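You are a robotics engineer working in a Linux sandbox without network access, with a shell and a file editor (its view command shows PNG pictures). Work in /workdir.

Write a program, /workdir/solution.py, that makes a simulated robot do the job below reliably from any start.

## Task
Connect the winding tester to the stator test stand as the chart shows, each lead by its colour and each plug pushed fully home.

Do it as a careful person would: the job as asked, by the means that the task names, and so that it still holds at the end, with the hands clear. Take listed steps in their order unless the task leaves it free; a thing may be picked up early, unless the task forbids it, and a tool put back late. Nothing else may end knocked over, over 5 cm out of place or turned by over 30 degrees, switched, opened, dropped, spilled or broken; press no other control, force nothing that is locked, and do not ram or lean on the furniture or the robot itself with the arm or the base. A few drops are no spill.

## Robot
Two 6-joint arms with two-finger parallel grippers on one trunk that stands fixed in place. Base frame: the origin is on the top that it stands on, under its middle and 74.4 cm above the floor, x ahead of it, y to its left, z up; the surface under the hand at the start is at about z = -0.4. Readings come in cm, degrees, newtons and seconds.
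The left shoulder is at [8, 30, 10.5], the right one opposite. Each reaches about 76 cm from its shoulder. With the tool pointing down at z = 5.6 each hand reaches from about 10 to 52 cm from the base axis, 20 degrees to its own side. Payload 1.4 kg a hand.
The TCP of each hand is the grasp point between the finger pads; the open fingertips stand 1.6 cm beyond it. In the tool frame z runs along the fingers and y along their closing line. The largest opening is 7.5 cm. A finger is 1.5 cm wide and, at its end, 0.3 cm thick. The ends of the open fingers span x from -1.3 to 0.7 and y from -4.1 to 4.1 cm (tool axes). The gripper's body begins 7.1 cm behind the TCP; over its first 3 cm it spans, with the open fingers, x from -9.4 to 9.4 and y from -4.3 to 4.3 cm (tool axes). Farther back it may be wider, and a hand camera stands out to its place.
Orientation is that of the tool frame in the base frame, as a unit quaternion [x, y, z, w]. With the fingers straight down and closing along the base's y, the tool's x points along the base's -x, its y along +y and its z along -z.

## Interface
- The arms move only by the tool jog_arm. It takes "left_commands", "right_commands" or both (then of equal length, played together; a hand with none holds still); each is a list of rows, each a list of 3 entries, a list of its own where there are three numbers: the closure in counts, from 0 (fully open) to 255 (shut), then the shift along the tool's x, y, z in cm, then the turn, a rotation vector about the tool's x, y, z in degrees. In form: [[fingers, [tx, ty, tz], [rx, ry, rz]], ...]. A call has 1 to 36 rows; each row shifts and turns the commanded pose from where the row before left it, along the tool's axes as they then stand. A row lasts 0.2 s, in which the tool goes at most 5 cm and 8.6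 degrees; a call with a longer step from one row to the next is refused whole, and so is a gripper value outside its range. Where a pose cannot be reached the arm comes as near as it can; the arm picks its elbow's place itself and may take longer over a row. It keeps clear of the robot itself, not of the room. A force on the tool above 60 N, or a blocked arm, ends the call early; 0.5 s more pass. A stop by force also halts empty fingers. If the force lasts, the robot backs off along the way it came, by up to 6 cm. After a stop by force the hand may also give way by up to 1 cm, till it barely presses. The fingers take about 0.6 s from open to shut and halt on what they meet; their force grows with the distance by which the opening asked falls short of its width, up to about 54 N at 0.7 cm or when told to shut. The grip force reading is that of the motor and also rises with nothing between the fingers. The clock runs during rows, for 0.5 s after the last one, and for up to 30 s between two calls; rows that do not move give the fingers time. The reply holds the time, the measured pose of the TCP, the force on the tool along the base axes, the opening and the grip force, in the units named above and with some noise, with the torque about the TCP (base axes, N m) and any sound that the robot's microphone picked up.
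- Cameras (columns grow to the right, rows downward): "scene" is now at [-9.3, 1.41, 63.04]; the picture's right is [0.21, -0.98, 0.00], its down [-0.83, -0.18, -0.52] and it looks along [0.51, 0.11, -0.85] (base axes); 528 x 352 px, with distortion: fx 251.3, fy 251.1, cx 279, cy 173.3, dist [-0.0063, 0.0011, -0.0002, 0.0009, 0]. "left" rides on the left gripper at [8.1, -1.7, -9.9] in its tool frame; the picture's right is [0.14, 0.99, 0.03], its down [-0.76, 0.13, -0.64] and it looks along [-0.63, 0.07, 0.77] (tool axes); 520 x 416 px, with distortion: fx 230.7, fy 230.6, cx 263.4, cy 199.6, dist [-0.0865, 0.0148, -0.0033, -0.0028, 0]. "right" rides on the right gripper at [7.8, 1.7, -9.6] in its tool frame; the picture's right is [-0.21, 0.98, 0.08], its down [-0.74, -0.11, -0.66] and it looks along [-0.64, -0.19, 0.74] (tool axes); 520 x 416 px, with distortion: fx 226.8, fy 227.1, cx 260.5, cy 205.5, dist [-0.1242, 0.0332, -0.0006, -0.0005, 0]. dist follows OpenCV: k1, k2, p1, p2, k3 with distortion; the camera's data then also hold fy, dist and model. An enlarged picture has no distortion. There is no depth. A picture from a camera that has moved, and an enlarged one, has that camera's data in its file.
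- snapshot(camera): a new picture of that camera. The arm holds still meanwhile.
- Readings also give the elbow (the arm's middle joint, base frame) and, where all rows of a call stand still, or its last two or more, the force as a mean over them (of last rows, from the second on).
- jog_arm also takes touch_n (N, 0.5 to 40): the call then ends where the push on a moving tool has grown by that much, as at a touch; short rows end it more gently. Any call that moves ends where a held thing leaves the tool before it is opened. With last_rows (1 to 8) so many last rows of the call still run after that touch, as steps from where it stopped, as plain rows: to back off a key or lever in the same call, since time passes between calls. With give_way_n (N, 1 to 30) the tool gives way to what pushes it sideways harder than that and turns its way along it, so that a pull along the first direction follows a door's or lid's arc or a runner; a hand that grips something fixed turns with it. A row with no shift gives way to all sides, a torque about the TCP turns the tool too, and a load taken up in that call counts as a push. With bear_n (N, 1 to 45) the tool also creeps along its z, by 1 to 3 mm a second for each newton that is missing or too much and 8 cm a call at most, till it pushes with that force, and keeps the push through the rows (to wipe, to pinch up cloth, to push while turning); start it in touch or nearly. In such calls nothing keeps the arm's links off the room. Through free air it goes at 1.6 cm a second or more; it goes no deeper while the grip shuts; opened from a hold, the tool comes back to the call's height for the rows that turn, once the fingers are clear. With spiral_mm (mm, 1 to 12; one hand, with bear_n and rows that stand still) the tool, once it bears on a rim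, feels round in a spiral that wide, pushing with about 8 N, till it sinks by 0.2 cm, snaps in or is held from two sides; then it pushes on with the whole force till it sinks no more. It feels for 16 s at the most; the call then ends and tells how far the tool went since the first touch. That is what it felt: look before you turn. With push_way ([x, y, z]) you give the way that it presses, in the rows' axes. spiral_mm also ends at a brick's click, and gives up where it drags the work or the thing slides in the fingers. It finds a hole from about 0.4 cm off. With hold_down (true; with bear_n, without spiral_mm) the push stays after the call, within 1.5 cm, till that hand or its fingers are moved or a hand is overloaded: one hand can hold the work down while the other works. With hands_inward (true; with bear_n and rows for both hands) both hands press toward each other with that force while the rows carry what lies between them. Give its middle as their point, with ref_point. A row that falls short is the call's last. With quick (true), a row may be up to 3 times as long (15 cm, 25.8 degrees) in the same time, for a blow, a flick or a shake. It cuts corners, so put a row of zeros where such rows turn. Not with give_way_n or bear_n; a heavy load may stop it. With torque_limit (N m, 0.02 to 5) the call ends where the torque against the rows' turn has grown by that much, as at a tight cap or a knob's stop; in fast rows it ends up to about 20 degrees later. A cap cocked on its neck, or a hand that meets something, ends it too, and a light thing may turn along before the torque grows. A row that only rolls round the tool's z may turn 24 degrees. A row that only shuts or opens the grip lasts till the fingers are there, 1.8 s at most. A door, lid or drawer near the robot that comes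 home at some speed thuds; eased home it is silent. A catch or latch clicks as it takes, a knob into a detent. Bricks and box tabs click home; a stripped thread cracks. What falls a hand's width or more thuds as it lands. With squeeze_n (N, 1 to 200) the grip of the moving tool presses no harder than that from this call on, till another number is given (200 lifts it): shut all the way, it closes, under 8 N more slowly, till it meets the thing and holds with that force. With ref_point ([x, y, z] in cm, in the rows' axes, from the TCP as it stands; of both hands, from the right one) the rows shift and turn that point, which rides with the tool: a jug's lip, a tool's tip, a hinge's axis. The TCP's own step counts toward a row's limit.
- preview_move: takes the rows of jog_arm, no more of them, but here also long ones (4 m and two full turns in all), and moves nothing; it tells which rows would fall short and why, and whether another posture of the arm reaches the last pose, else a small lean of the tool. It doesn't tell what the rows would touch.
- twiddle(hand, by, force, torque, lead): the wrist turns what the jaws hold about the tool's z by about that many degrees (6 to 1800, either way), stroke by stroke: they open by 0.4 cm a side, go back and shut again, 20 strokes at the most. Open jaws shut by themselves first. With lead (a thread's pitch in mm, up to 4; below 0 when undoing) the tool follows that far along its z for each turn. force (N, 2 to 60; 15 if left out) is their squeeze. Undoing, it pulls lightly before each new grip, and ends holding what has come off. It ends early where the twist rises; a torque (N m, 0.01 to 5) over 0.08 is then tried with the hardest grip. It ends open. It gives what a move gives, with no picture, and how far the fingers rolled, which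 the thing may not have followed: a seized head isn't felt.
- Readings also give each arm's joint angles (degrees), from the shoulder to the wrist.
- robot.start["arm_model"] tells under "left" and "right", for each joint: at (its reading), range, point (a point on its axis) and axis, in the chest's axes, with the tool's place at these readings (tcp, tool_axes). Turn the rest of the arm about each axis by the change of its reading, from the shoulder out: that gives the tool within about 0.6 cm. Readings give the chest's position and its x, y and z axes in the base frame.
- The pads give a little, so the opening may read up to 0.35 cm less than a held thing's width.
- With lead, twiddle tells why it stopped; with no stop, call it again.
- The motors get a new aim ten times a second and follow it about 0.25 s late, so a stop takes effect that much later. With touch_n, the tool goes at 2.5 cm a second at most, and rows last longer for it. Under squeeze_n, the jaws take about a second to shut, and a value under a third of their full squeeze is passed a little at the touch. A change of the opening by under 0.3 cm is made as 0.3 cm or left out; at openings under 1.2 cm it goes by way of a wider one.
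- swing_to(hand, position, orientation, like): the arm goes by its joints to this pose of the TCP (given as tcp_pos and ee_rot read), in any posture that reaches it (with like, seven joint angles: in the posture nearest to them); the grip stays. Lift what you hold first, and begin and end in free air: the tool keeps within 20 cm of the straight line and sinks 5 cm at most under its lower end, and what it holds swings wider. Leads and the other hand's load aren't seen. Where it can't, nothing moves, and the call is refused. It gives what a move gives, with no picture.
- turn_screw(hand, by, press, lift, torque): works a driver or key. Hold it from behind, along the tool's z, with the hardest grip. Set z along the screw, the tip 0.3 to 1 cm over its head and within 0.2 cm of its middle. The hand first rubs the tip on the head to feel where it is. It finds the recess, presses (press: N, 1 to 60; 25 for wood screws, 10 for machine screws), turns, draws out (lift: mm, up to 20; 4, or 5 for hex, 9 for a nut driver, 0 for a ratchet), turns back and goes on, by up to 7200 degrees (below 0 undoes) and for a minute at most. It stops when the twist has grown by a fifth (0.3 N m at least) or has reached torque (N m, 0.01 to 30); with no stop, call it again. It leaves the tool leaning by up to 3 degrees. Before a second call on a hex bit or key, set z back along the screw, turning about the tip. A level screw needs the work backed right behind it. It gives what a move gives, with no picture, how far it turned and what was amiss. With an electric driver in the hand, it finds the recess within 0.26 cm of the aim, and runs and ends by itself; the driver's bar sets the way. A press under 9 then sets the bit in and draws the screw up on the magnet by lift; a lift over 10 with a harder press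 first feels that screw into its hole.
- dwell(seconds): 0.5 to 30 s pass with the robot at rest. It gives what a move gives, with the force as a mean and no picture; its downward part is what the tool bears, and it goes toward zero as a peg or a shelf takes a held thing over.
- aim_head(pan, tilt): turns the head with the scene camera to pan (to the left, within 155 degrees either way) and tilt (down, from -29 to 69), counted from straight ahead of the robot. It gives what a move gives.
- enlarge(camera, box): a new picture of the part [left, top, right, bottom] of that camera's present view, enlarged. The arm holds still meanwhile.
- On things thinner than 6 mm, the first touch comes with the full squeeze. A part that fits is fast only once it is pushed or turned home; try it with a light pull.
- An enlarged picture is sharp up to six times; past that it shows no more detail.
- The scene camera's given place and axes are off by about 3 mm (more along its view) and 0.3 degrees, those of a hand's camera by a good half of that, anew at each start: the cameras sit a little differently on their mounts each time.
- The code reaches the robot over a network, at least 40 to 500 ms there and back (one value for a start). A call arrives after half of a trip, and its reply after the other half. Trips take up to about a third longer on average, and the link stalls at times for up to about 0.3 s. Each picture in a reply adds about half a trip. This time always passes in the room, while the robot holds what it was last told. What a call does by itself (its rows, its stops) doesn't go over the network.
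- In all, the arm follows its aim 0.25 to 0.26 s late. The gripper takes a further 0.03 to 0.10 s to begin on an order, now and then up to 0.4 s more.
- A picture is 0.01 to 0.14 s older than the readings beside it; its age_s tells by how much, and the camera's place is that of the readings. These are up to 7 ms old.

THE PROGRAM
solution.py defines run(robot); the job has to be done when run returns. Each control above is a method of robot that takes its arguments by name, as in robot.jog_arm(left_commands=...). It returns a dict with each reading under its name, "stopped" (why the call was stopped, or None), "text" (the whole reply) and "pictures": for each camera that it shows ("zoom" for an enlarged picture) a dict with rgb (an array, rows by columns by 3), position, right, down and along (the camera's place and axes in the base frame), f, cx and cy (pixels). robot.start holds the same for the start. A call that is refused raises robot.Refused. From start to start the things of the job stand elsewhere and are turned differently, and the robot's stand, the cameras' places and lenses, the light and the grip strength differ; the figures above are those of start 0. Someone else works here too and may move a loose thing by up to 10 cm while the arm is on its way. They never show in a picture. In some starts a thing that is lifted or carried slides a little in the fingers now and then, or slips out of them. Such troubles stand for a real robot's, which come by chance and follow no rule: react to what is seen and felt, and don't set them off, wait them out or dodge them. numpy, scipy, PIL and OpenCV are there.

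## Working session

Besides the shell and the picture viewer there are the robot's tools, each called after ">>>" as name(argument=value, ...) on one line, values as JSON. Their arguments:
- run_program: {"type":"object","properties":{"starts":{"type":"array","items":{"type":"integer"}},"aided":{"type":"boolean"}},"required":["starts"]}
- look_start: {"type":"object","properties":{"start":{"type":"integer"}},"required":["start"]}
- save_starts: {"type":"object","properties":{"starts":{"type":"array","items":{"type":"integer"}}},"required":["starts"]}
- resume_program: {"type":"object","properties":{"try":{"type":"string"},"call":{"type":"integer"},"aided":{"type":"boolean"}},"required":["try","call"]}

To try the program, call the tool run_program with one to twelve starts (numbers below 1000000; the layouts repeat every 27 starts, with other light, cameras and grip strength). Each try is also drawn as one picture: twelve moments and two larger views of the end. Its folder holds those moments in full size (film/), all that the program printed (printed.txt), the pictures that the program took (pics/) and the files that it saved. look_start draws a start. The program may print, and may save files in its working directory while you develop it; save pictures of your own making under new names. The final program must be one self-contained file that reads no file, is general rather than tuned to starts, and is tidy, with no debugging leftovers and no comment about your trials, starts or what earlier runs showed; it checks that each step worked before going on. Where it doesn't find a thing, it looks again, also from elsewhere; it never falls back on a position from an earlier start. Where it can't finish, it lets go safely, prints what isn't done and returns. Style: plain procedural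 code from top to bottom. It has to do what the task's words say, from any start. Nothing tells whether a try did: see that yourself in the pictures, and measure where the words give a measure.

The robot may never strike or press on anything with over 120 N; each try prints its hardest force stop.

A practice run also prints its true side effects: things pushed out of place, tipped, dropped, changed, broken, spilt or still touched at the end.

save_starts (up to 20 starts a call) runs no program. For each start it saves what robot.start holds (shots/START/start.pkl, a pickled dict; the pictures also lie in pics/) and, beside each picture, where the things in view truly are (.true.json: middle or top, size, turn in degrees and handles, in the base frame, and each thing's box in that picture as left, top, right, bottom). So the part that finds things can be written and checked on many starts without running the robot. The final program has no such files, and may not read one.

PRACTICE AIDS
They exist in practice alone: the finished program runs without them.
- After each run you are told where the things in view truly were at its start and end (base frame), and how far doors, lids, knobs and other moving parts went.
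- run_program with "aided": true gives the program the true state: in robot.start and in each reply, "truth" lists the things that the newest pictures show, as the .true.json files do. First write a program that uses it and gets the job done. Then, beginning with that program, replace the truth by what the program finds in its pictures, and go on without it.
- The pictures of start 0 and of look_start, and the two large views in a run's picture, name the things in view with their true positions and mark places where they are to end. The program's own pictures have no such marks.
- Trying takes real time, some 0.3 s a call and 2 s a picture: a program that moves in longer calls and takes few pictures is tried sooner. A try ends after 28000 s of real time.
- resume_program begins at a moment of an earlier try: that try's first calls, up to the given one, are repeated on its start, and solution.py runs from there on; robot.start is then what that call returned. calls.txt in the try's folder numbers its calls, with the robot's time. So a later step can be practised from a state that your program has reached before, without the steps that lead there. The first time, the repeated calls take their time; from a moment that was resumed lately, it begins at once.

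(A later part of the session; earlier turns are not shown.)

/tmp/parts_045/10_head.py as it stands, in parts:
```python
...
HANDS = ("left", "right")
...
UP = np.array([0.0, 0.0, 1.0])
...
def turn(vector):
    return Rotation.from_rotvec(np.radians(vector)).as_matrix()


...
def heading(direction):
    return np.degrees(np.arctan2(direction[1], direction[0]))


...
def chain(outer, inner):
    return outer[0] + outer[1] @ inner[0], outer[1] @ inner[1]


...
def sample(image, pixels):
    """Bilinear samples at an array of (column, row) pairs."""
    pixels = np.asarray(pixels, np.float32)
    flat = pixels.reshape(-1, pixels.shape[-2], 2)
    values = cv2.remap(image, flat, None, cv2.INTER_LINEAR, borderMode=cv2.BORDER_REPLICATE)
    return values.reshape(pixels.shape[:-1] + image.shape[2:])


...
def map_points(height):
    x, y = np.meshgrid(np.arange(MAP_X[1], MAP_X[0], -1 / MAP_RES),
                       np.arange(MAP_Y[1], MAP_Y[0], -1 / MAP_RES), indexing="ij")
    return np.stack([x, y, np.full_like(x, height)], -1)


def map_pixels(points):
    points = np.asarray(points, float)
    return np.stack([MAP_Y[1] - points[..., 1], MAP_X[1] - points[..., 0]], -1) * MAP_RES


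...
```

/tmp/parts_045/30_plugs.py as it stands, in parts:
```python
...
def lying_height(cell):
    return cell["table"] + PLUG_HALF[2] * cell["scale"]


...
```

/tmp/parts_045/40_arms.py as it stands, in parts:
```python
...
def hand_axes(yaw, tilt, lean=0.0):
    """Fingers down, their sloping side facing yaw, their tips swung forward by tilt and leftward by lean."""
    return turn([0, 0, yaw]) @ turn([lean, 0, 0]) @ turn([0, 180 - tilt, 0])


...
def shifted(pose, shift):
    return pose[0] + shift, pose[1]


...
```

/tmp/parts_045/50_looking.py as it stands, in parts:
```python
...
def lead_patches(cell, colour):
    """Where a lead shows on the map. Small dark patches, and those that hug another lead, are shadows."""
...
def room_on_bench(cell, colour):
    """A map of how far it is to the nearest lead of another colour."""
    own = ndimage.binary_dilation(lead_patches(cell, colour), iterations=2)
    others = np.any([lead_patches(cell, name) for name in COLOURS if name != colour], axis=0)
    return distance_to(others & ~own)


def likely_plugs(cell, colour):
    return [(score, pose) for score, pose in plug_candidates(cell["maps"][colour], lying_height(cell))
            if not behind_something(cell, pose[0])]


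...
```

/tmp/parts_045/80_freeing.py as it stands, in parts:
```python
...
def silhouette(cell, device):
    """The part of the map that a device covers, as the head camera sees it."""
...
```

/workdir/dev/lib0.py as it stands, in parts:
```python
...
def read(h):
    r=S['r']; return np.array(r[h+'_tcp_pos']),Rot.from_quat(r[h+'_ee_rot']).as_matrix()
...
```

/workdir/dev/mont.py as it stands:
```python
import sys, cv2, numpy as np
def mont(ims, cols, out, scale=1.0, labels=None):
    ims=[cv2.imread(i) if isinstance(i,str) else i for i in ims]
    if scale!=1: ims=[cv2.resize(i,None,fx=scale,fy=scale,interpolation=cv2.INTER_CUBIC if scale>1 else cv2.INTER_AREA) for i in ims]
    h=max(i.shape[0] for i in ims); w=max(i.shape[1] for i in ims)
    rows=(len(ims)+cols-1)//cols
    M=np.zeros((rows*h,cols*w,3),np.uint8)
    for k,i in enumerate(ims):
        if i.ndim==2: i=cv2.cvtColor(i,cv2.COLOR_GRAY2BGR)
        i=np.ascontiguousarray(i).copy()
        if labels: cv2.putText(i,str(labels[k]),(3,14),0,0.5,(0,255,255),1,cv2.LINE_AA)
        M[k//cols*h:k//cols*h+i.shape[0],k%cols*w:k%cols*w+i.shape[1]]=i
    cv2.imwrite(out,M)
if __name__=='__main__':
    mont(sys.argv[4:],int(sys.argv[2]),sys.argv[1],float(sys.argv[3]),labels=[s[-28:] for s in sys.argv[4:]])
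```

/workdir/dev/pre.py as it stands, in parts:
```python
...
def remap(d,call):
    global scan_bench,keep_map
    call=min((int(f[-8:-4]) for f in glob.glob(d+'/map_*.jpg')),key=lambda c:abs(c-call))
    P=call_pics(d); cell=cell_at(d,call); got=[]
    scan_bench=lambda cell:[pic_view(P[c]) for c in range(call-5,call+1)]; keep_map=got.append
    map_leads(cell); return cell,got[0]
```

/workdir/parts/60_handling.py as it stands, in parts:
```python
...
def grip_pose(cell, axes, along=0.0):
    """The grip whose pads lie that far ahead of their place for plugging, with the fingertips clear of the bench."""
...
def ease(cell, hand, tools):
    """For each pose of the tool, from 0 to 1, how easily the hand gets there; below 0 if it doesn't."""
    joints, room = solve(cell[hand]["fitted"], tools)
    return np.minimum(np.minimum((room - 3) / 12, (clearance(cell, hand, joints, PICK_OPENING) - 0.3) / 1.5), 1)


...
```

View /workdir/view/m3.png

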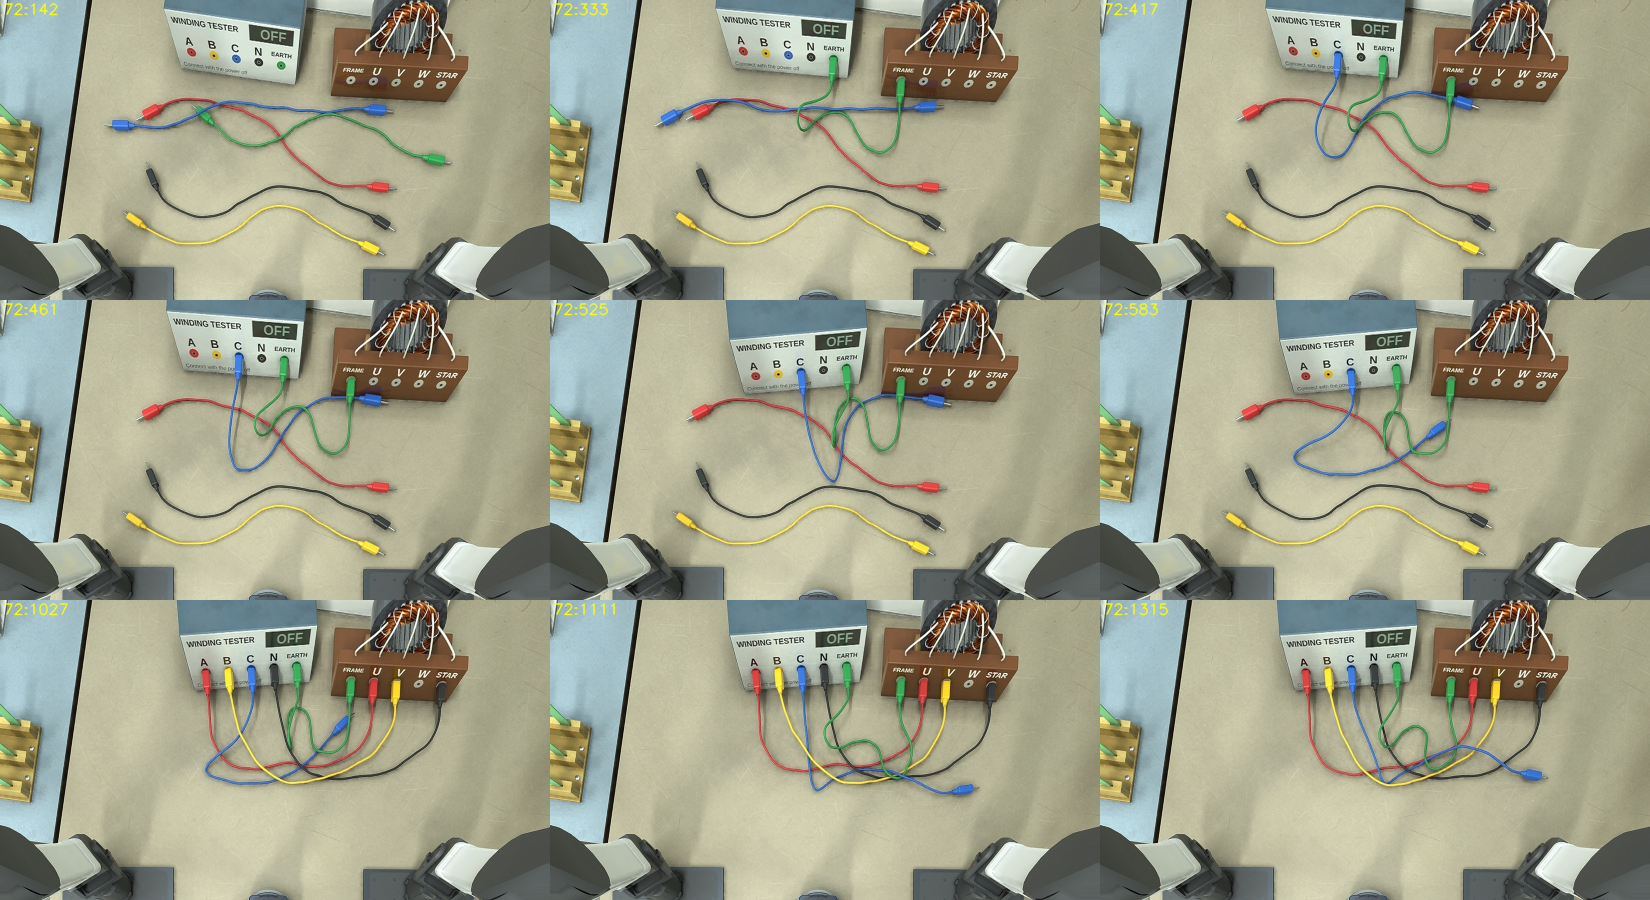

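```bash
cd /workdir && cat dev/pre.py; cat parts/40_arms.py; ls runs/045_start72 | head -40
```

```text
import pickle,sys,json,os,glob,time
sys.path.insert(0,'/workdir/dev')
import numpy as np, cv2
from mont import mont
np.set_printoptions(precision=2,suppress=True,linewidth=200)
STAT={}; VERB=[True]; KEPT=[]
def note(*a):
    if VERB[0]: print(*a)
def keep(kind,**k): KEPT.append(dict(k,kind=kind))
for f in sorted(glob.glob('/workdir/parts/*.py')): exec(compile(open(f).read(),f,'exec'))
def bgr(im): return np.ascontiguousarray(np.clip(im,0,255).astype(np.uint8)[...,::-1])
def draw_fit(k,size=240,span=3.2,gain=1.0):
    v=k['view']; c=project(v,k['pose'][0]); per=v['f'][0]/((k['pose'][0]-v['pose'][0])@v['pose'][1][:,2]); z=size/(2*span*per)
    M=np.array([[z,0,size/2-z*c[0]],[0,z,size/2-z*c[1]]])
    im=bgr(255*(np.clip(cv2.warpAffine(v['image'],M,(size,size),flags=cv2.INTER_CUBIC),0,255)/255)**gain); T=lambda p:tuple(((np.asarray(p)*z+M[:,2])*16).round().astype(int).tolist())
    pts,_=outline(v,k['pose'],plug_cloud(k['scale']))
    for p in project(v,place(k['pose'],pts)): cv2.circle(im,T(p),8,(255,255,255),-1,cv2.LINE_AA,4)
    for p,w in zip(k['edges'],k['weight']):
        if w>.3: cv2.circle(im,T(p),8,(255,0,255),-1,cv2.LINE_AA,4)
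    cv2.circle(im,T(project(v,place(k['pose'],[(PLUG_HALF[0]+PIN_LENGTH)*k['scale'],0,0]))),32,(255,255,0),1,cv2.LINE_AA,4)
    return im
def load_run(d):
    K=pickle.load(open(d+'/kept.pkl','rb'))
    return K
def pic_file(d,i):
    return sorted([f for f in glob.glob(d+'/pics/*.png') if not os.path.basename(f).startswith('000_')],key=lambda f:int(os.path.basename(f).split('_')[0]))[i-1+int(os.environ.get('OFF',0))]
def with_image(d,v):
    if 'image' not in v: v['image']=cv2.imread(pic_file(d,v['id']))[...,::-1].astype(np.float32)
    return v
def keep_map(image): pass
def checkpoint(cell): pass
def amend(**k): KEPT[-1].update(k)

def pic_view(f):
    j=json.load(open(f[:-4]+'.json')); j['rgb']=cv2.imread(f)[...,::-1]; return as_view(j)
def call_pics(d):
    calls=[int(l.split()[0]) for l in open(d+'/calls.txt') if 'snap' in l or 'enl' in l]
    F=sorted([f for f in glob.glob(d+'/pics/*.png') if not os.path.basename(f).startswith('000_')],key=lambda f:int(os.path.basename(f).split('_')[0]))
    return dict(zip(calls,F[int(os.environ.get('OFF',0)):]))
def cell_at(d,call):
    C=sorted(glob.glob(d+'/cell_*.pkl'),key=lambda f:int(f.split('_')[-1][:-4]))
    return pickle.load(open(([f for f in C if int(f.split('_')[-1][:-4])>=call] or C[-1:])[0],'rb'))
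def remap(d,call):
    global scan_bench,keep_map
    call=min((int(f[-8:-4]) for f in glob.glob(d+'/map_*.jpg')),key=lambda c:abs(c-call))
    P=call_pics(d); cell=cell_at(d,call); got=[]
    scan_bench=lambda cell:[pic_view(P[c]) for c in range(call-5,call+1)]; keep_map=got.append
    map_leads(cell); return cell,got[0]
# ---------------------------------------------------------------- the arms
# Each arm has the maker's model, in which rows are commanded, and a fitted one,
# which tells where the hand truly is among the things that the head camera has seen.

def read_pose(reply, hand):
    return np.array(reply[f"{hand}_tcp_pos"], float), Rotation.from_quat(reply[f"{hand}_ee_rot"]).as_matrix()


def new_arm(start, hand):
    given = start["arm_model"][hand]
    chest = np.array(start["chest position"], float), np.array(start["chest axes"], float).T
    moving = np.linalg.norm(given["axis"], axis=1) > 0.5
    tool = np.array(given["tcp"], float), Rotation.from_matrix(np.transpose(given["tool_axes"])).as_matrix()
    model = {"at": np.array(given["at"])[moving], "range": np.array(given["range"])[moving],
             "points": place(chest, given["point"])[moving],
             "axes": unit(np.array(given["axis"])[moving] @ chest[1].T), "tool": chain(chest, tool)}
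    model["range"][2, 0] = STRAIGHT_ELBOW
    return {"model": model, "fitted": model, "moving": moving, "sightings": [],
            "mount": chain(invert(read_pose(start, hand)), as_view(start["pictures"][hand])["pose"]),
            "aim": model["at"], "lead": np.outer([-1, 1], FRICTION), "gauged": False,
            "opening": FULL_OPENING, "held": None, "roll": 0.0, "most_lag": SNAG_LAG, "tried": [], "middles": []}


def link_frames(model, joints):
    """For rows of joint angles: the tool's poses, and each joint's places and axes."""
    joints = np.atleast_2d(joints)
    position, axes = np.zeros((len(joints), 3)), np.eye(3)
    anchors, hinges = [], []
    for axis, point, angles in zip(model["axes"], model["points"], (joints - model["at"]).T):
        anchors.append(position + axes @ point)
        axes = axes @ turn(np.outer(angles, axis))
        hinges.append(axes @ axis)
        position = anchors[-1] - axes @ point
    return chain((position, axes), model["tool"]), np.array(anchors), np.array(hinges)


def forward(model, joints):
    """For rows of joint angles: the tool's positions, its axes, and their change with each joint."""
    (position, axes), anchors, hinges = link_frames(model, joints)
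    shifts = np.radians(np.cross(hinges, position - anchors))
    return position, axes, np.concatenate([shifts, hinges], -1).transpose(1, 2, 0)


def pose_at(model, joints):
    position, axes, _ = forward(model, joints)
    return position[0], axes[0]


def solve(model, poses):
    """Joint angles for a list of tool poses, and how many degrees each keeps from the joints' limits."""
    positions, axes = np.array([pose[0] for pose in poses]), np.array([pose[1] for pose in poses])
    joints = np.tile(model["at"], (len(poses), 1))
    low, high = model["range"].T
    for _ in range(30):
        position, turned, rates = forward(model, joints)
        error = np.c_[positions - position, turn_vector(axes @ turned.transpose(0, 2, 1))]
        if np.abs(error).max() < 1e-3:
            break
        back = rates.transpose(0, 2, 1)
        step = np.linalg.solve(back @ rates + 1e-4 * np.eye(6), back @ error[..., None])[..., 0]
        joints = joints + step / np.maximum(np.abs(step).max(1, keepdims=True) / 20, 1)
        joints = np.c_[np.clip(joints, low, high)[:, :5], wrap(joints[:, 5])]
    room = np.minimum(joints - low, high - joints).min(1)
    return joints, np.where(np.abs(error).max(1) < 0.05, room, -90.0)


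def read_joints(cell, hand):
    """The joint readings, sharpened by the finer reading of the tool's position."""
    arm = cell[hand]
    joints = np.array(cell["reply"][f"{hand}_joint angles"], float)[arm["moving"]]
    position, _, rates = forward(arm["model"], joints)
    return joints + np.linalg.pinv(rates[0, :3]) @ (read_pose(cell["reply"], hand)[0] - position[0])


def tool_pose(cell, hand):
    return pose_at(cell[hand]["fitted"], read_joints(cell, hand))


def hand_axes(yaw, tilt, lean=0.0):
    """Fingers down, their sloping side facing yaw, their tips swung forward by tilt and leftward by lean."""
    return turn([0, 0, yaw]) @ turn([lean, 0, 0]) @ turn([0, 180 - tilt, 0])


def add_sighting(cell, hand, camera):
    """Refits the arm's model to one more sighting of where its camera truly is."""
    arm = cell[hand]
    arm["sightings"].append((read_joints(cell, hand), chain(camera, invert(arm["mount"]))))
    joints, tools = zip(*arm["sightings"])

    def fitted(errors):
        model, shift = arm["model"], errors[6:9]
        return {**model, "at": model["at"] - errors[:6], "points": model["points"] + shift,
                "tool": nudge((model["tool"][0] + shift, model["tool"][1]), errors[9:])}

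    def misfit(errors):
        position, axes, _ = forward(fitted(errors), joints)
        shifts = np.array([tool[0] for tool in tools]) - position
        turns = turn_vector(np.array([tool[1] for tool in tools]) @ axes.transpose(0, 2, 1))
        return np.r_[np.arcsinh(np.r_[shifts / 0.15, turns / 0.4]).ravel(), errors / ARM_DOUBT]

    fit = least_squares(misfit, np.zeros(15))
    note("arm fit", hand, fit.x, fit.cost)  #DBG
    arm["fitted"] = fitted(fit.x)


def rows_through(arm, aims):
    poses = list(zip(*forward(arm["model"], [arm["aim"], *aims])[:2]))
    closure = round(255 * (1 - arm["opening"] / FULL_OPENING))
    steps = [chain(invert(before), after) for before, after in zip(poses, poses[1:])]
    return [[closure, shift.round(6).tolist(), turn_vector(axes).round(6).tolist()] for shift, axes in steps]


def jog(cell, hand, aims, **options):
    """Gives the arm these aims, one a row. False if the robot refused, stopped it or let it fall short."""
    arm = cell[hand]
    for first in range(0, len(aims), 36):
        part = aims[first:first + 36]
        try:
            reply = cell["reply"] = cell["robot"].jog_arm(**{f"{hand}_commands": rows_through(arm, part)}, **options)
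        except cell["robot"].Refused:
            note("!! REFUSED")  #DBG
            return False
        cell["snaps"] += "snap" in str(reply.get("heard"))
        for l in [l for l in reply["text"].splitlines() if not l.startswith(("left_", "right_", "chest", "head", "time", "stops so")) and "allow a turn" not in l and "so far" not in l]: note("SAYS", l)  #DBG
        short = re.search(r"out of reach.*?row (\d+)", reply["text"])
        if reply["stopped"]:
            note("STOPPED", hand, reply["stopped"])  #DBG
            for each in HANDS:
                cell[each].update(aim=read_joints(cell, each), gauged=False)
            return False
        if short:
            arm.update(aim=np.mean([arm["aim"], *part][int(short[1]) - 1:int(short[1]) + 1], axis=0), gauged=False)
            return False
        arm["aim"] = part[-1]
    note("    drive", hand[0], len(aims), "q", read_joints(cell, hand).round(), "lead", aims[-1] - read_joints(cell, hand), "tcp", reply[hand + "_tcp_pos"], "F", reply[hand + "_contact_force"], "w", reply[hand + "_width"])  #DBG
    return True


def paced(arm, path, pace):
    """Aims, pace cm apart, that lead from the present one through these joint angles."""
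    aims = []
    for first, last in zip([arm["aim"], *path], path):
        position, axes, _ = forward(arm["model"], np.linspace(first, last, 60))
        turns = np.linalg.norm(turn_vector(axes[1:] @ axes[:-1].transpose(0, 2, 1)), axis=1)
        cost = np.r_[0, np.cumsum(np.maximum(np.linalg.norm(np.diff(position, axis=0), axis=1) / pace,
                                             turns / min(7.5, 3 * pace)) + 1e-9)]
        marks = np.linspace(0, cost[-1], int(np.ceil(cost[-1])) + 1)[1:]
        aims.extend(first + np.outer(np.interp(marks, cost, np.linspace(0, 1, 60)), last - first))
    return aims


def drive(cell, hand, path, pace=3.0, rest=0):
    """Leads the arm's aim through these joint angles and rests some rows. False if the robot stopped it."""
    aims = [cell[hand]["aim"], *paced(cell[hand], path, pace)]
    return jog(cell, hand, aims[1:] + aims[-1:] * rest)


def held_back(cell, hand):
    """Whether a joint trails its aim by much more than its friction."""
    return np.abs(cell[hand]["aim"] - read_joints(cell, hand)).max() > cell[hand]["most_lag"]


def carry(cell, hand, path, pace):
    """Like drive, in short stages. Where the lead holds the hand back, the hand gives way and stops."""
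    arm = cell[hand]
    aims = [arm["aim"], *paced(arm, path, pace)]
    stage = max(round(4.5 / pace), 2)
    for first in range(1, len(aims), stage):
        if not jog(cell, hand, aims[first:first + stage]):
            return False
        if held_back(cell, hand):
            note("!! SNAG", (arm["aim"] - read_joints(cell, hand)).round())  #DBG
            jog(cell, hand, aims[max(first - stage - 1, 0):first + stage][::-1])
            return False
    return True


def set_fingers(cell, hand, opening, squeeze=FULL_SQUEEZE):
    """Opens or shuts the fingers and tells the width that they come to."""
    cell[hand]["opening"] = opening
    jog(cell, hand, 4 * [cell[hand]["aim"]], squeeze_n=squeeze)
    return cell["reply"][f"{hand}_width"]


def leads(arm, ways):
    """How far the aim has to run ahead of each joint that is to turn this way (-1, 0 or 1)."""
    return arm["lead"].mean(0) + ways * (arm["lead"][1] - arm["lead"][0]) / 2


def strained(arm, joints, point, force, ways=0):
    """The aim beyond these joint angles that makes a point of the tool bear on something with this force."""
    _, axes, rates = forward(arm["fitted"], joints)
    beyond = rates[0].T @ np.r_[np.degrees(force), np.cross(axes[0] @ point, force)] / 100 / STIFFNESS
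    beyond /= max(np.abs(beyond).max() / MOST_STRAIN, 1)
    return np.clip(joints + beyond + leads(arm, ways), *(arm["model"]["range"] + [1, -1]).T)


def relax(cell, hand, share=1.0, pace=2.0):
    """Brings the arm's aim back to where the arm is, or by a share of the way there."""
    arm = cell[hand]
    at_ease = read_joints(cell, hand) + leads(arm, 0)
    return drive(cell, hand, [arm["aim"] + share * (at_ease - arm["aim"])], pace, rest=1)


def move(cell, hand, path, pace=3.0):
    """Like drive, but makes up for the joints' friction."""
    corners = np.array([read_joints(cell, hand), *path])
    ways = np.clip(np.diff(corners, axis=0) / 0.3, -1, 1)
    aims = corners + leads(cell[hand], 0.85 * np.r_[ways[:1], ways])
    return carry(cell, hand, aims, pace) if cell[hand]["held"] else drive(cell, hand, aims, pace, rest=2)


def settle(cell, hand, goal, within, free):
    """Creeps up on these joint angles till no joint leaves the tool off by more than within cm.

    What is left over in free air tells the joints' friction in this posture."""
    arm = cell[hand]
    levers = np.maximum(np.linalg.norm(forward(arm["model"], goal)[2][0, :3], axis=0), 0.1)
    for _ in range(2):
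        before = read_joints(cell, hand)
        ways = np.sign(goal - before) * (np.abs(goal - before) * levers > within)
        if not ways.any():
            break
        aim = np.where(ways, goal, before) + leads(arm, ways)
        if not drive(cell, hand, [before + leads(arm, 0), aim], rest=3):
            break
        ahead = aim - read_joints(cell, hand)
        note("  settle", hand, goal - before, "->", goal - read_joints(cell, hand), "lead", ahead)  #DBG
        for row, way in enumerate((-1, 1)):
            learnt = np.clip(ahead, way * FRICTION - 1.0, way * FRICTION + 1.0)
            arm["lead"][row] += np.where(free & (ways == way), 0.8 * (learnt - arm["lead"][row]), 0)


def gauge(cell, hand):
    """Rocks all joints in free air to learn their friction and where the robot's aim lies."""
    arm = cell[hand]
    middle, rock = arm["aim"], 4.0 * np.array([1, 1, -1, 1, 1, 1])
    behind = []
    for way in (1, -1):
        if not drive(cell, hand, [middle - way * rock / 2, middle + way * rock], pace=1.0, rest=3):
            return
        behind.append(arm["aim"] - read_joints(cell, hand))
    arm.update(aim=arm["aim"] - np.mean(behind, axis=0), gauged=True,
               lead=np.outer([-1, 1], np.abs(behind[0] - behind[1]) / 2))
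    note("gauge", hand, np.mean(behind, axis=0), arm["lead"][1])  #DBG


# ---------------------------------------------------------------- keeping clear

def hand_cloud(arm, opening):
    """Points on the fingers, the gripper's body, its motor and its camera, in the tool's frame."""
    points = []
    for up in np.arange(0, 6.7, 1.1):
        ahead = np.interp(up, *FINGER_SLOPE)
        points += [(FINGER_CORNER[0] - along, side * (opening / 2 + 0.3 + 0.33 * up), FINGER_CORNER[2] - up)
                   for along in (0, ahead / 2, ahead) for side in (-1, 1)]
    points += itertools.product((-9.4, -6, -3, 0), (-4.6, 0, 4.6), (-5.5, -9.5))
    points += [(3.3 * x - 4.4, 3.3 * y, z) for x, y in circle(6) for z in (-14, -20)]
    points += list(place(arm["mount"], list(itertools.product((-1.6, 1.6), (-1.6, 1.6), (0, -2.6)))))
    return np.array(points, float)


def on_device(device, points):
    """Where points lie that are given in nominal sizes, from the middle of the panel's lower edge."""
    return place(device["pose"], (np.asarray(points) - SOCKET_HEIGHT * UP) * device["scale"])


def device_boxes(device):
    """Boxes (pose, low corner, high corner) that hold a device and the plugs in it."""
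    boxes = [([front, -width / 2, 0], [rear, width / 2, top]) for front, rear, width, top in BLOCKS[device["kind"]]]
    for colour in device["plugged"]:
        socket = np.array([0, (2 - device["sockets"][colour]) * SOCKET_PITCH, SOCKET_HEIGHT])
        boxes.append((socket - PLUG_HALF * [2, 1, 1], socket + PLUG_HALF * [0, 1, 1]))
    return [(device["pose"], *((np.array(box) - SOCKET_HEIGHT * UP) * device["scale"])) for box in boxes]


def box_distance(box, points):
    local = place(invert(box[0]), points)
    beyond = np.maximum(box[1] - local, local - box[2])
    return np.linalg.norm(np.maximum(beyond, 0), axis=-1) + np.minimum(beyond.max(-1), 0)


def room_at(cell, points):
    """How far points are from the devices, the trunk and the arms' feet."""
    distances = [box_distance(box, points) for device in cell["devices"].values() for box in device_boxes(device)]
    distances.append(np.linalg.norm(points[..., :2], axis=-1) - 7.0)
    for hand in HANDS:
        foot = cell[hand]["model"]["points"][0]
        distances.append(np.maximum(np.linalg.norm((points - foot)[..., :2], axis=-1) - 6.5, points[..., 2] - 16))
    return np.min(distances, axis=0)


def arm_cloud(arm, joints, opening):
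    """For rows of joint angles, balls (centres and radii) that stand for the links, the hand and its plug."""
    (position, axes), anchors, hinges = link_frames(arm["fitted"], joints)
    cloud = hand_cloud(arm, opening)
    if arm["held"]:
        cloud = np.r_[cloud, place(arm["held"], [[PLUG_HALF[0] + PIN_LENGTH, 0, 0]])]
    wrist_motor = anchors[4] + 2.8 * hinges[4] * np.sign((anchors[4] - anchors[5])[0] @ hinges[4, 0])
    links = np.concatenate([np.linspace(anchors[2], anchors[3], 8), anchors[4:], [wrist_motor]]).transpose(1, 0, 2)
    return (np.concatenate([position[:, None] + cloud @ axes.transpose(0, 2, 1), links], axis=1),
            np.r_[np.zeros(len(cloud)), np.linspace(6.5, 4.0, 8), 4.0, 4.0, 4.4])


def present_cloud(cell, hand):
    return arm_cloud(cell[hand], read_joints(cell, hand), cell[hand]["opening"])


def clearance(cell, hand, joints, opening):
    """For rows of joint angles, how near the arm and its plug come to anything but the bench."""
    centres, radii = arm_cloud(cell[hand], joints, opening)
    beside = present_cloud(cell, OTHER[hand])
    return np.minimum((room_at(cell, centres) - radii).min(1), cloud_gap((centres, radii), beside))


def cloud_gap(moving, standing):
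    """For each posture of one arm, how near it comes to any of the other's, allowing for the gaps between balls."""
    others, radii = standing[0].reshape(-1, 3), np.tile(standing[1], len(standing[0]))
    return np.array([(cdist(centres, others) - moving[1][:, None] - radii).min() - 2.0 for centres in moving[0]])


def shifted(pose, shift):
    return pose[0] + shift, pose[1]


def travel(cell, hand, goal, pace=3.5):
    """Takes the tool to a pose, on the lowest way that keeps clear. False if it didn't get there.

    A held plug goes over the cables, so that its pin doesn't scoop one up."""
    arm = cell[hand]
    here, now = tool_pose(cell, hand), read_joints(cell, hand)
    best = -np.inf, None
    for rise, back in ((4 if arm["held"] else 0, 0), (3, 0), (2, 4), (7, 0), (6, 7), (12, 0), (12, 7), (18, 0), (0, 0)):
        top = min(here[0][2], goal[0][2]) + rise
        vias = [shifted(pose, [-back, 0, max(top - pose[0][2], 0)]) for pose in (here, goal)] if rise else []
        path, room = solve(arm["fitted"], vias + [goal])
        if room[-1] < 0:
            return False
        path[room < 0] = np.clip(path[room < 0], *(arm["model"]["range"] + [3, -3]).T)
        fine = np.concatenate([np.linspace(first, last, 25) for first, last in zip([now, *path], path)])
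        clear = clearance(cell, hand, fine, arm["opening"])
        heights = forward(arm["fitted"], fine)[0][:, 2]
        spare = min(clear.min() - min(2.5, clear[0], clear[-1]),
                    heights.min() - min(cell["table"] + 6, heights[0], heights[-1])) - 0.7 * (room.min() < 0)
        if spare > best[0]:
            best = spare, path
        if spare > -0.3:
            break
    note("  travel", hand, best[0], rise, room.min(), goal[0])  #DBG
    return best[0] > -2.0 and move(cell, hand, best[1], pace)


def glide(cell, hand, goal, pace=1.5, within=None):
    """Takes the tool to a pose in a straight line. False if it didn't get there."""
    here = tool_pose(cell, hand)
    change = gap(here, goal)
    count = int(max(np.linalg.norm(change[:3]) / 5, np.linalg.norm(change[3:]) / 10)) + 1
    path, room = solve(cell[hand]["fitted"], [(here[0] + share * change[:3], turn(share * change[3:]) @ here[1])
                                              for share in np.arange(1, count + 1) / count])
    if room.min() < 0 or not move(cell, hand, path, pace):
        return False
    if within:
        settle(cell, hand, path[-1], within, goal[0][2] > cell["table"] + 3)
    return True


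def park(cell, hand):
    """Takes a hand up and out of the head camera's view of the work."""
    goal = np.array(PARKED) * [1, SIDE[hand], 1], hand_axes(30 * SIDE[hand], 35)
    if np.linalg.norm(tool_pose(cell, hand)[0] - goal[0]) > 5:
        travel(cell, hand, goal, 4.5)
    if not cell[hand]["gauged"]:
        gauge(cell, hand)


calls.txt
cell_1027.pkl
cell_1073.pkl
cell_1111.pkl
cell_1189.pkl
cell_1231.pkl
cell_1315.pkl
cell_1389.pkl
cell_142.pkl
cell_211.pkl
cell_256.pkl
cell_333.pkl
cell_417.pkl
cell_439.pkl
cell_461.pkl
cell_504.pkl
cell_525.pkl
cell_542.pkl
cell_583.pkl
cell_649.pkl
cell_713.pkl
cell_777.pkl
cell_848.pkl
cell_910.pkl
cell_940.pkl
cell_976.pkl
film
film.png
kept.pkl
log.txt
map_0052.jpg
map_0096.jpg
map_0142.jpg
map_0211.jpg
map_0256.jpg
map_0333.jpg
map_0417.jpg
map_0439.jpg
map_0461.jpg
map_0483.jpg
```

```bash
cd /workdir && cat > /tmp/t1.py <<'E'
exec(open('/workdir/dev/pre.py').read())
d='runs/045_start72'
cell,img=remap(d,417); colour='blue'
shown = lead_patches(cell, colour)
covered = ndimage.binary_opening(shown, np.ones((9, 9)))
for device in cell["devices"].values(): covered |= silhouette(cell, device)
points = map_points(lying_height(cell))[shown & ~ndimage.binary_dilation(covered, iterations=40)][::8]
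poses = [(point, turn([0, 0, heading(np.linalg.svd(points[apart < 1.5] - point)[2][0]) + flip])) for point, apart in zip(points[::3], cdist(points[::3], points)) for flip in (0, 180)]
P=np.array([p[0] for p in poses]); end=likely_plugs(cell,colour)[0][1][0]; print(end)
room=sample(room_on_bench(cell, colour), map_pixels(P)); dist=np.linalg.norm(P-end,axis=1)
E={(h,t,l):ease(cell,h,[shifted(chain(pose, grip_pose(cell, hand_axes(0, t,l))), -0.75 * UP) for pose in poses]) for h in HANDS for t,l in ((0,0),(20,0),(-20,0))}
print(list(E))
for i in np.argsort(dist)[:40]: print(P[i],round(heading(poses[i][1][:,0])),room[i].round(1),dist[i].round(1),np.array([E[k][i] for k in E]))
E
python3 /tmp/t1.py; grep -h -B1 -A0 "TUG" runs/04[2-5]_*/log.txt | grep -E "no way|SETBACK" | sed -E 's/\[[0-9]+ [0-9]+s\]//' | sort | uniq -c
```

```text
[ 43.4  -19.     0.12]
[('left', 0, 0), ('left', 20, 0), ('left', -20, 0), ('right', 0, 0), ('right', 20, 0), ('right', -20, 0)]
[45.8  -8.    0.12] 115 3.8 11.3 [-7.75 -7.75 -3.45 -0.57 -2.53 -0.34]
[45.8  -8.    0.12] -65 3.8 11.3 [-7.75 -0.01 -7.75 -0.69 -0.01 -1.35]
[45.3  -7.2   0.12] 110 3.8 12.0 [-3.1  -7.75 -2.95 -0.35 -1.58 -0.43]
[45.3  -7.2   0.12] -70 3.8 12.0 [-7.75 -0.24 -7.75 -0.44 -0.24 -1.19]
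[45.4  -7.    0.12] -73 3.6 12.2 [-7.75 -0.19 -7.75 -0.56 -0.19 -1.19]
[45.4  -7.    0.12] 107 3.6 12.2 [-2.74 -7.75 -2.56 -0.35 -1.14 -0.43]
[45.5  -6.7   0.12] -84 3.4 12.5 [-7.75 -0.6  -7.75 -0.42 -0.6  -1.19]
[45.5  -6.7   0.12] 96 3.4 12.5 [-1.78 -7.75 -1.53 -0.67 -0.92 -0.96]
[44.3  -3.3   0.12] 121 1.9 15.7 [-3.84 -7.75 -3.73 -0.35 -0.7  -0.26]
[44.3  -3.3   0.12] -59 1.9 15.7 [-7.75 -0.53 -7.75 -0.5  -0.53 -0.92]
[44.1  -3.1   0.12] -61 1.8 15.9 [-7.75 -0.4  -7.75 -0.33 -0.4  -0.81]
[44.1  -3.1   0.12] 119 1.8 15.9 [-3.63 -7.75 -3.5  -0.35 -0.7  -0.26]
[43.9  -2.4   0.12] -55 1.5 16.6 [-7.75 -0.92 -7.75 -1.23 -0.92 -1.01]
[43.9  -2.4   0.12] 125 1.5 16.6 [-4.13 -7.75 -4.03 -0.21 -0.7   0.21]
[42.9  -1.7   0.12] -49 1.3 17.3 [-7.75 -0.93 -7.75 -0.64 -0.93 -1.22]
[42.9  -1.7   0.12] 131 1.3 17.3 [-4.65 -7.75 -4.59  0.37 -0.15  0.97]
[43.1  -1.4   0.12] 129 1.5 17.6 [-4.44 -7.75 -4.36  0.45 -0.23  0.98]
[43.1  -1.4   0.12] -51 1.5 17.6 [-7.75 -1.02 -7.75 -0.74 -1.02 -1.25]
[41.4   0.2   0.12] -46 0.6 19.3 [-1.26  0.15 -7.75 -1.26  0.15 -1.34]
[41.4   0.2   0.12] 134 0.6 19.3 [-4.91 -7.75 -4.86  0.82  0.84  1.  ]
[41.6   0.4   0.12] -47 0.8 19.5 [-1.35  0.04 -7.75 -1.35  0.04 -1.36]
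[41.6   0.4   0.12] 133 0.8 19.5 [-4.78 -7.75 -4.73  0.76  0.8   1.  ]
[40.9   0.8   0.12] -37 0.5 20.0 [-1.04  0.54 -7.75 -1.04  0.54 -2.4 ]
[40.9   0.8   0.12] 143 0.5 20.0 [-5.12 -7.75 -5.09 -0.19 -0.52  1.  ]
[40.2   1.1   0.12] -26 0.2 20.4 [-0.54  1.   -7.75 -0.54  1.   -2.43]
[40.2   1.1   0.12] 154 0.2 20.4 [-4.13 -7.75 -4.02 -0.25 -1.08  1.  ]
[37.7   2.5   0.12] -24 0.3 22.2 [ 1.    1.   -7.75  1.    1.   -0.84]
[37.7   2.5   0.12] 156 0.3 22.2 [-3.83 -7.75 -3.67  0.81 -1.61  1.  ]
[36.5   3.    0.12] -37 1.3 23.1 [ 1.    1.   -7.75  1.    1.   -0.49]
[36.5   3.    0.12] 143 1.3 23.1 [-5.01 -7.75 -4.96  1.    0.38  1.  ]
[36.2   3.2   0.12] 144 1.6 23.3 [-4.93 -5.02 -4.88  1.    0.37  1.  ]
[36.2   3.2   0.12] -36 1.6 23.3 [ 1.    1.   -7.75  1.    1.   -0.48]
[35.9   3.6   0.12] 149 1.9 23.8 [-4.44 -4.63 -4.33  1.    0.1   1.  ]
[35.9   3.6   0.12] -31 1.9 23.8 [ 1.    1.   -7.75  1.    1.   -0.6 ]
[34.8   4.    0.12] -30 3.0 24.6 [ 1.    1.   -7.75  1.    1.   -0.4 ]
[34.8   4.    0.12] 150 3.0 24.6 [-4.29 -4.51 -4.15  1.    0.78  1.  ]
[33.8   4.7   0.12] 138 4.2 25.6 [-5.35 -5.36 -5.35  1.    1.    1.  ]
[33.8   4.7   0.12] -42 4.2 25.6 [ 1.    1.   -7.75  1.    1.    0.65]
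[34.    4.9   0.12] 137 4.0 25.7 [-5.31 -5.34 -5.3   1.    1.    1.  ]
[34.    4.9   0.12] -43 4.0 25.7 [ 1.    1.   -7.75  1.    1.    0.66]
      1  !! no way black 1
      9  !! no way blue 1
      3  !! no way green 1
```

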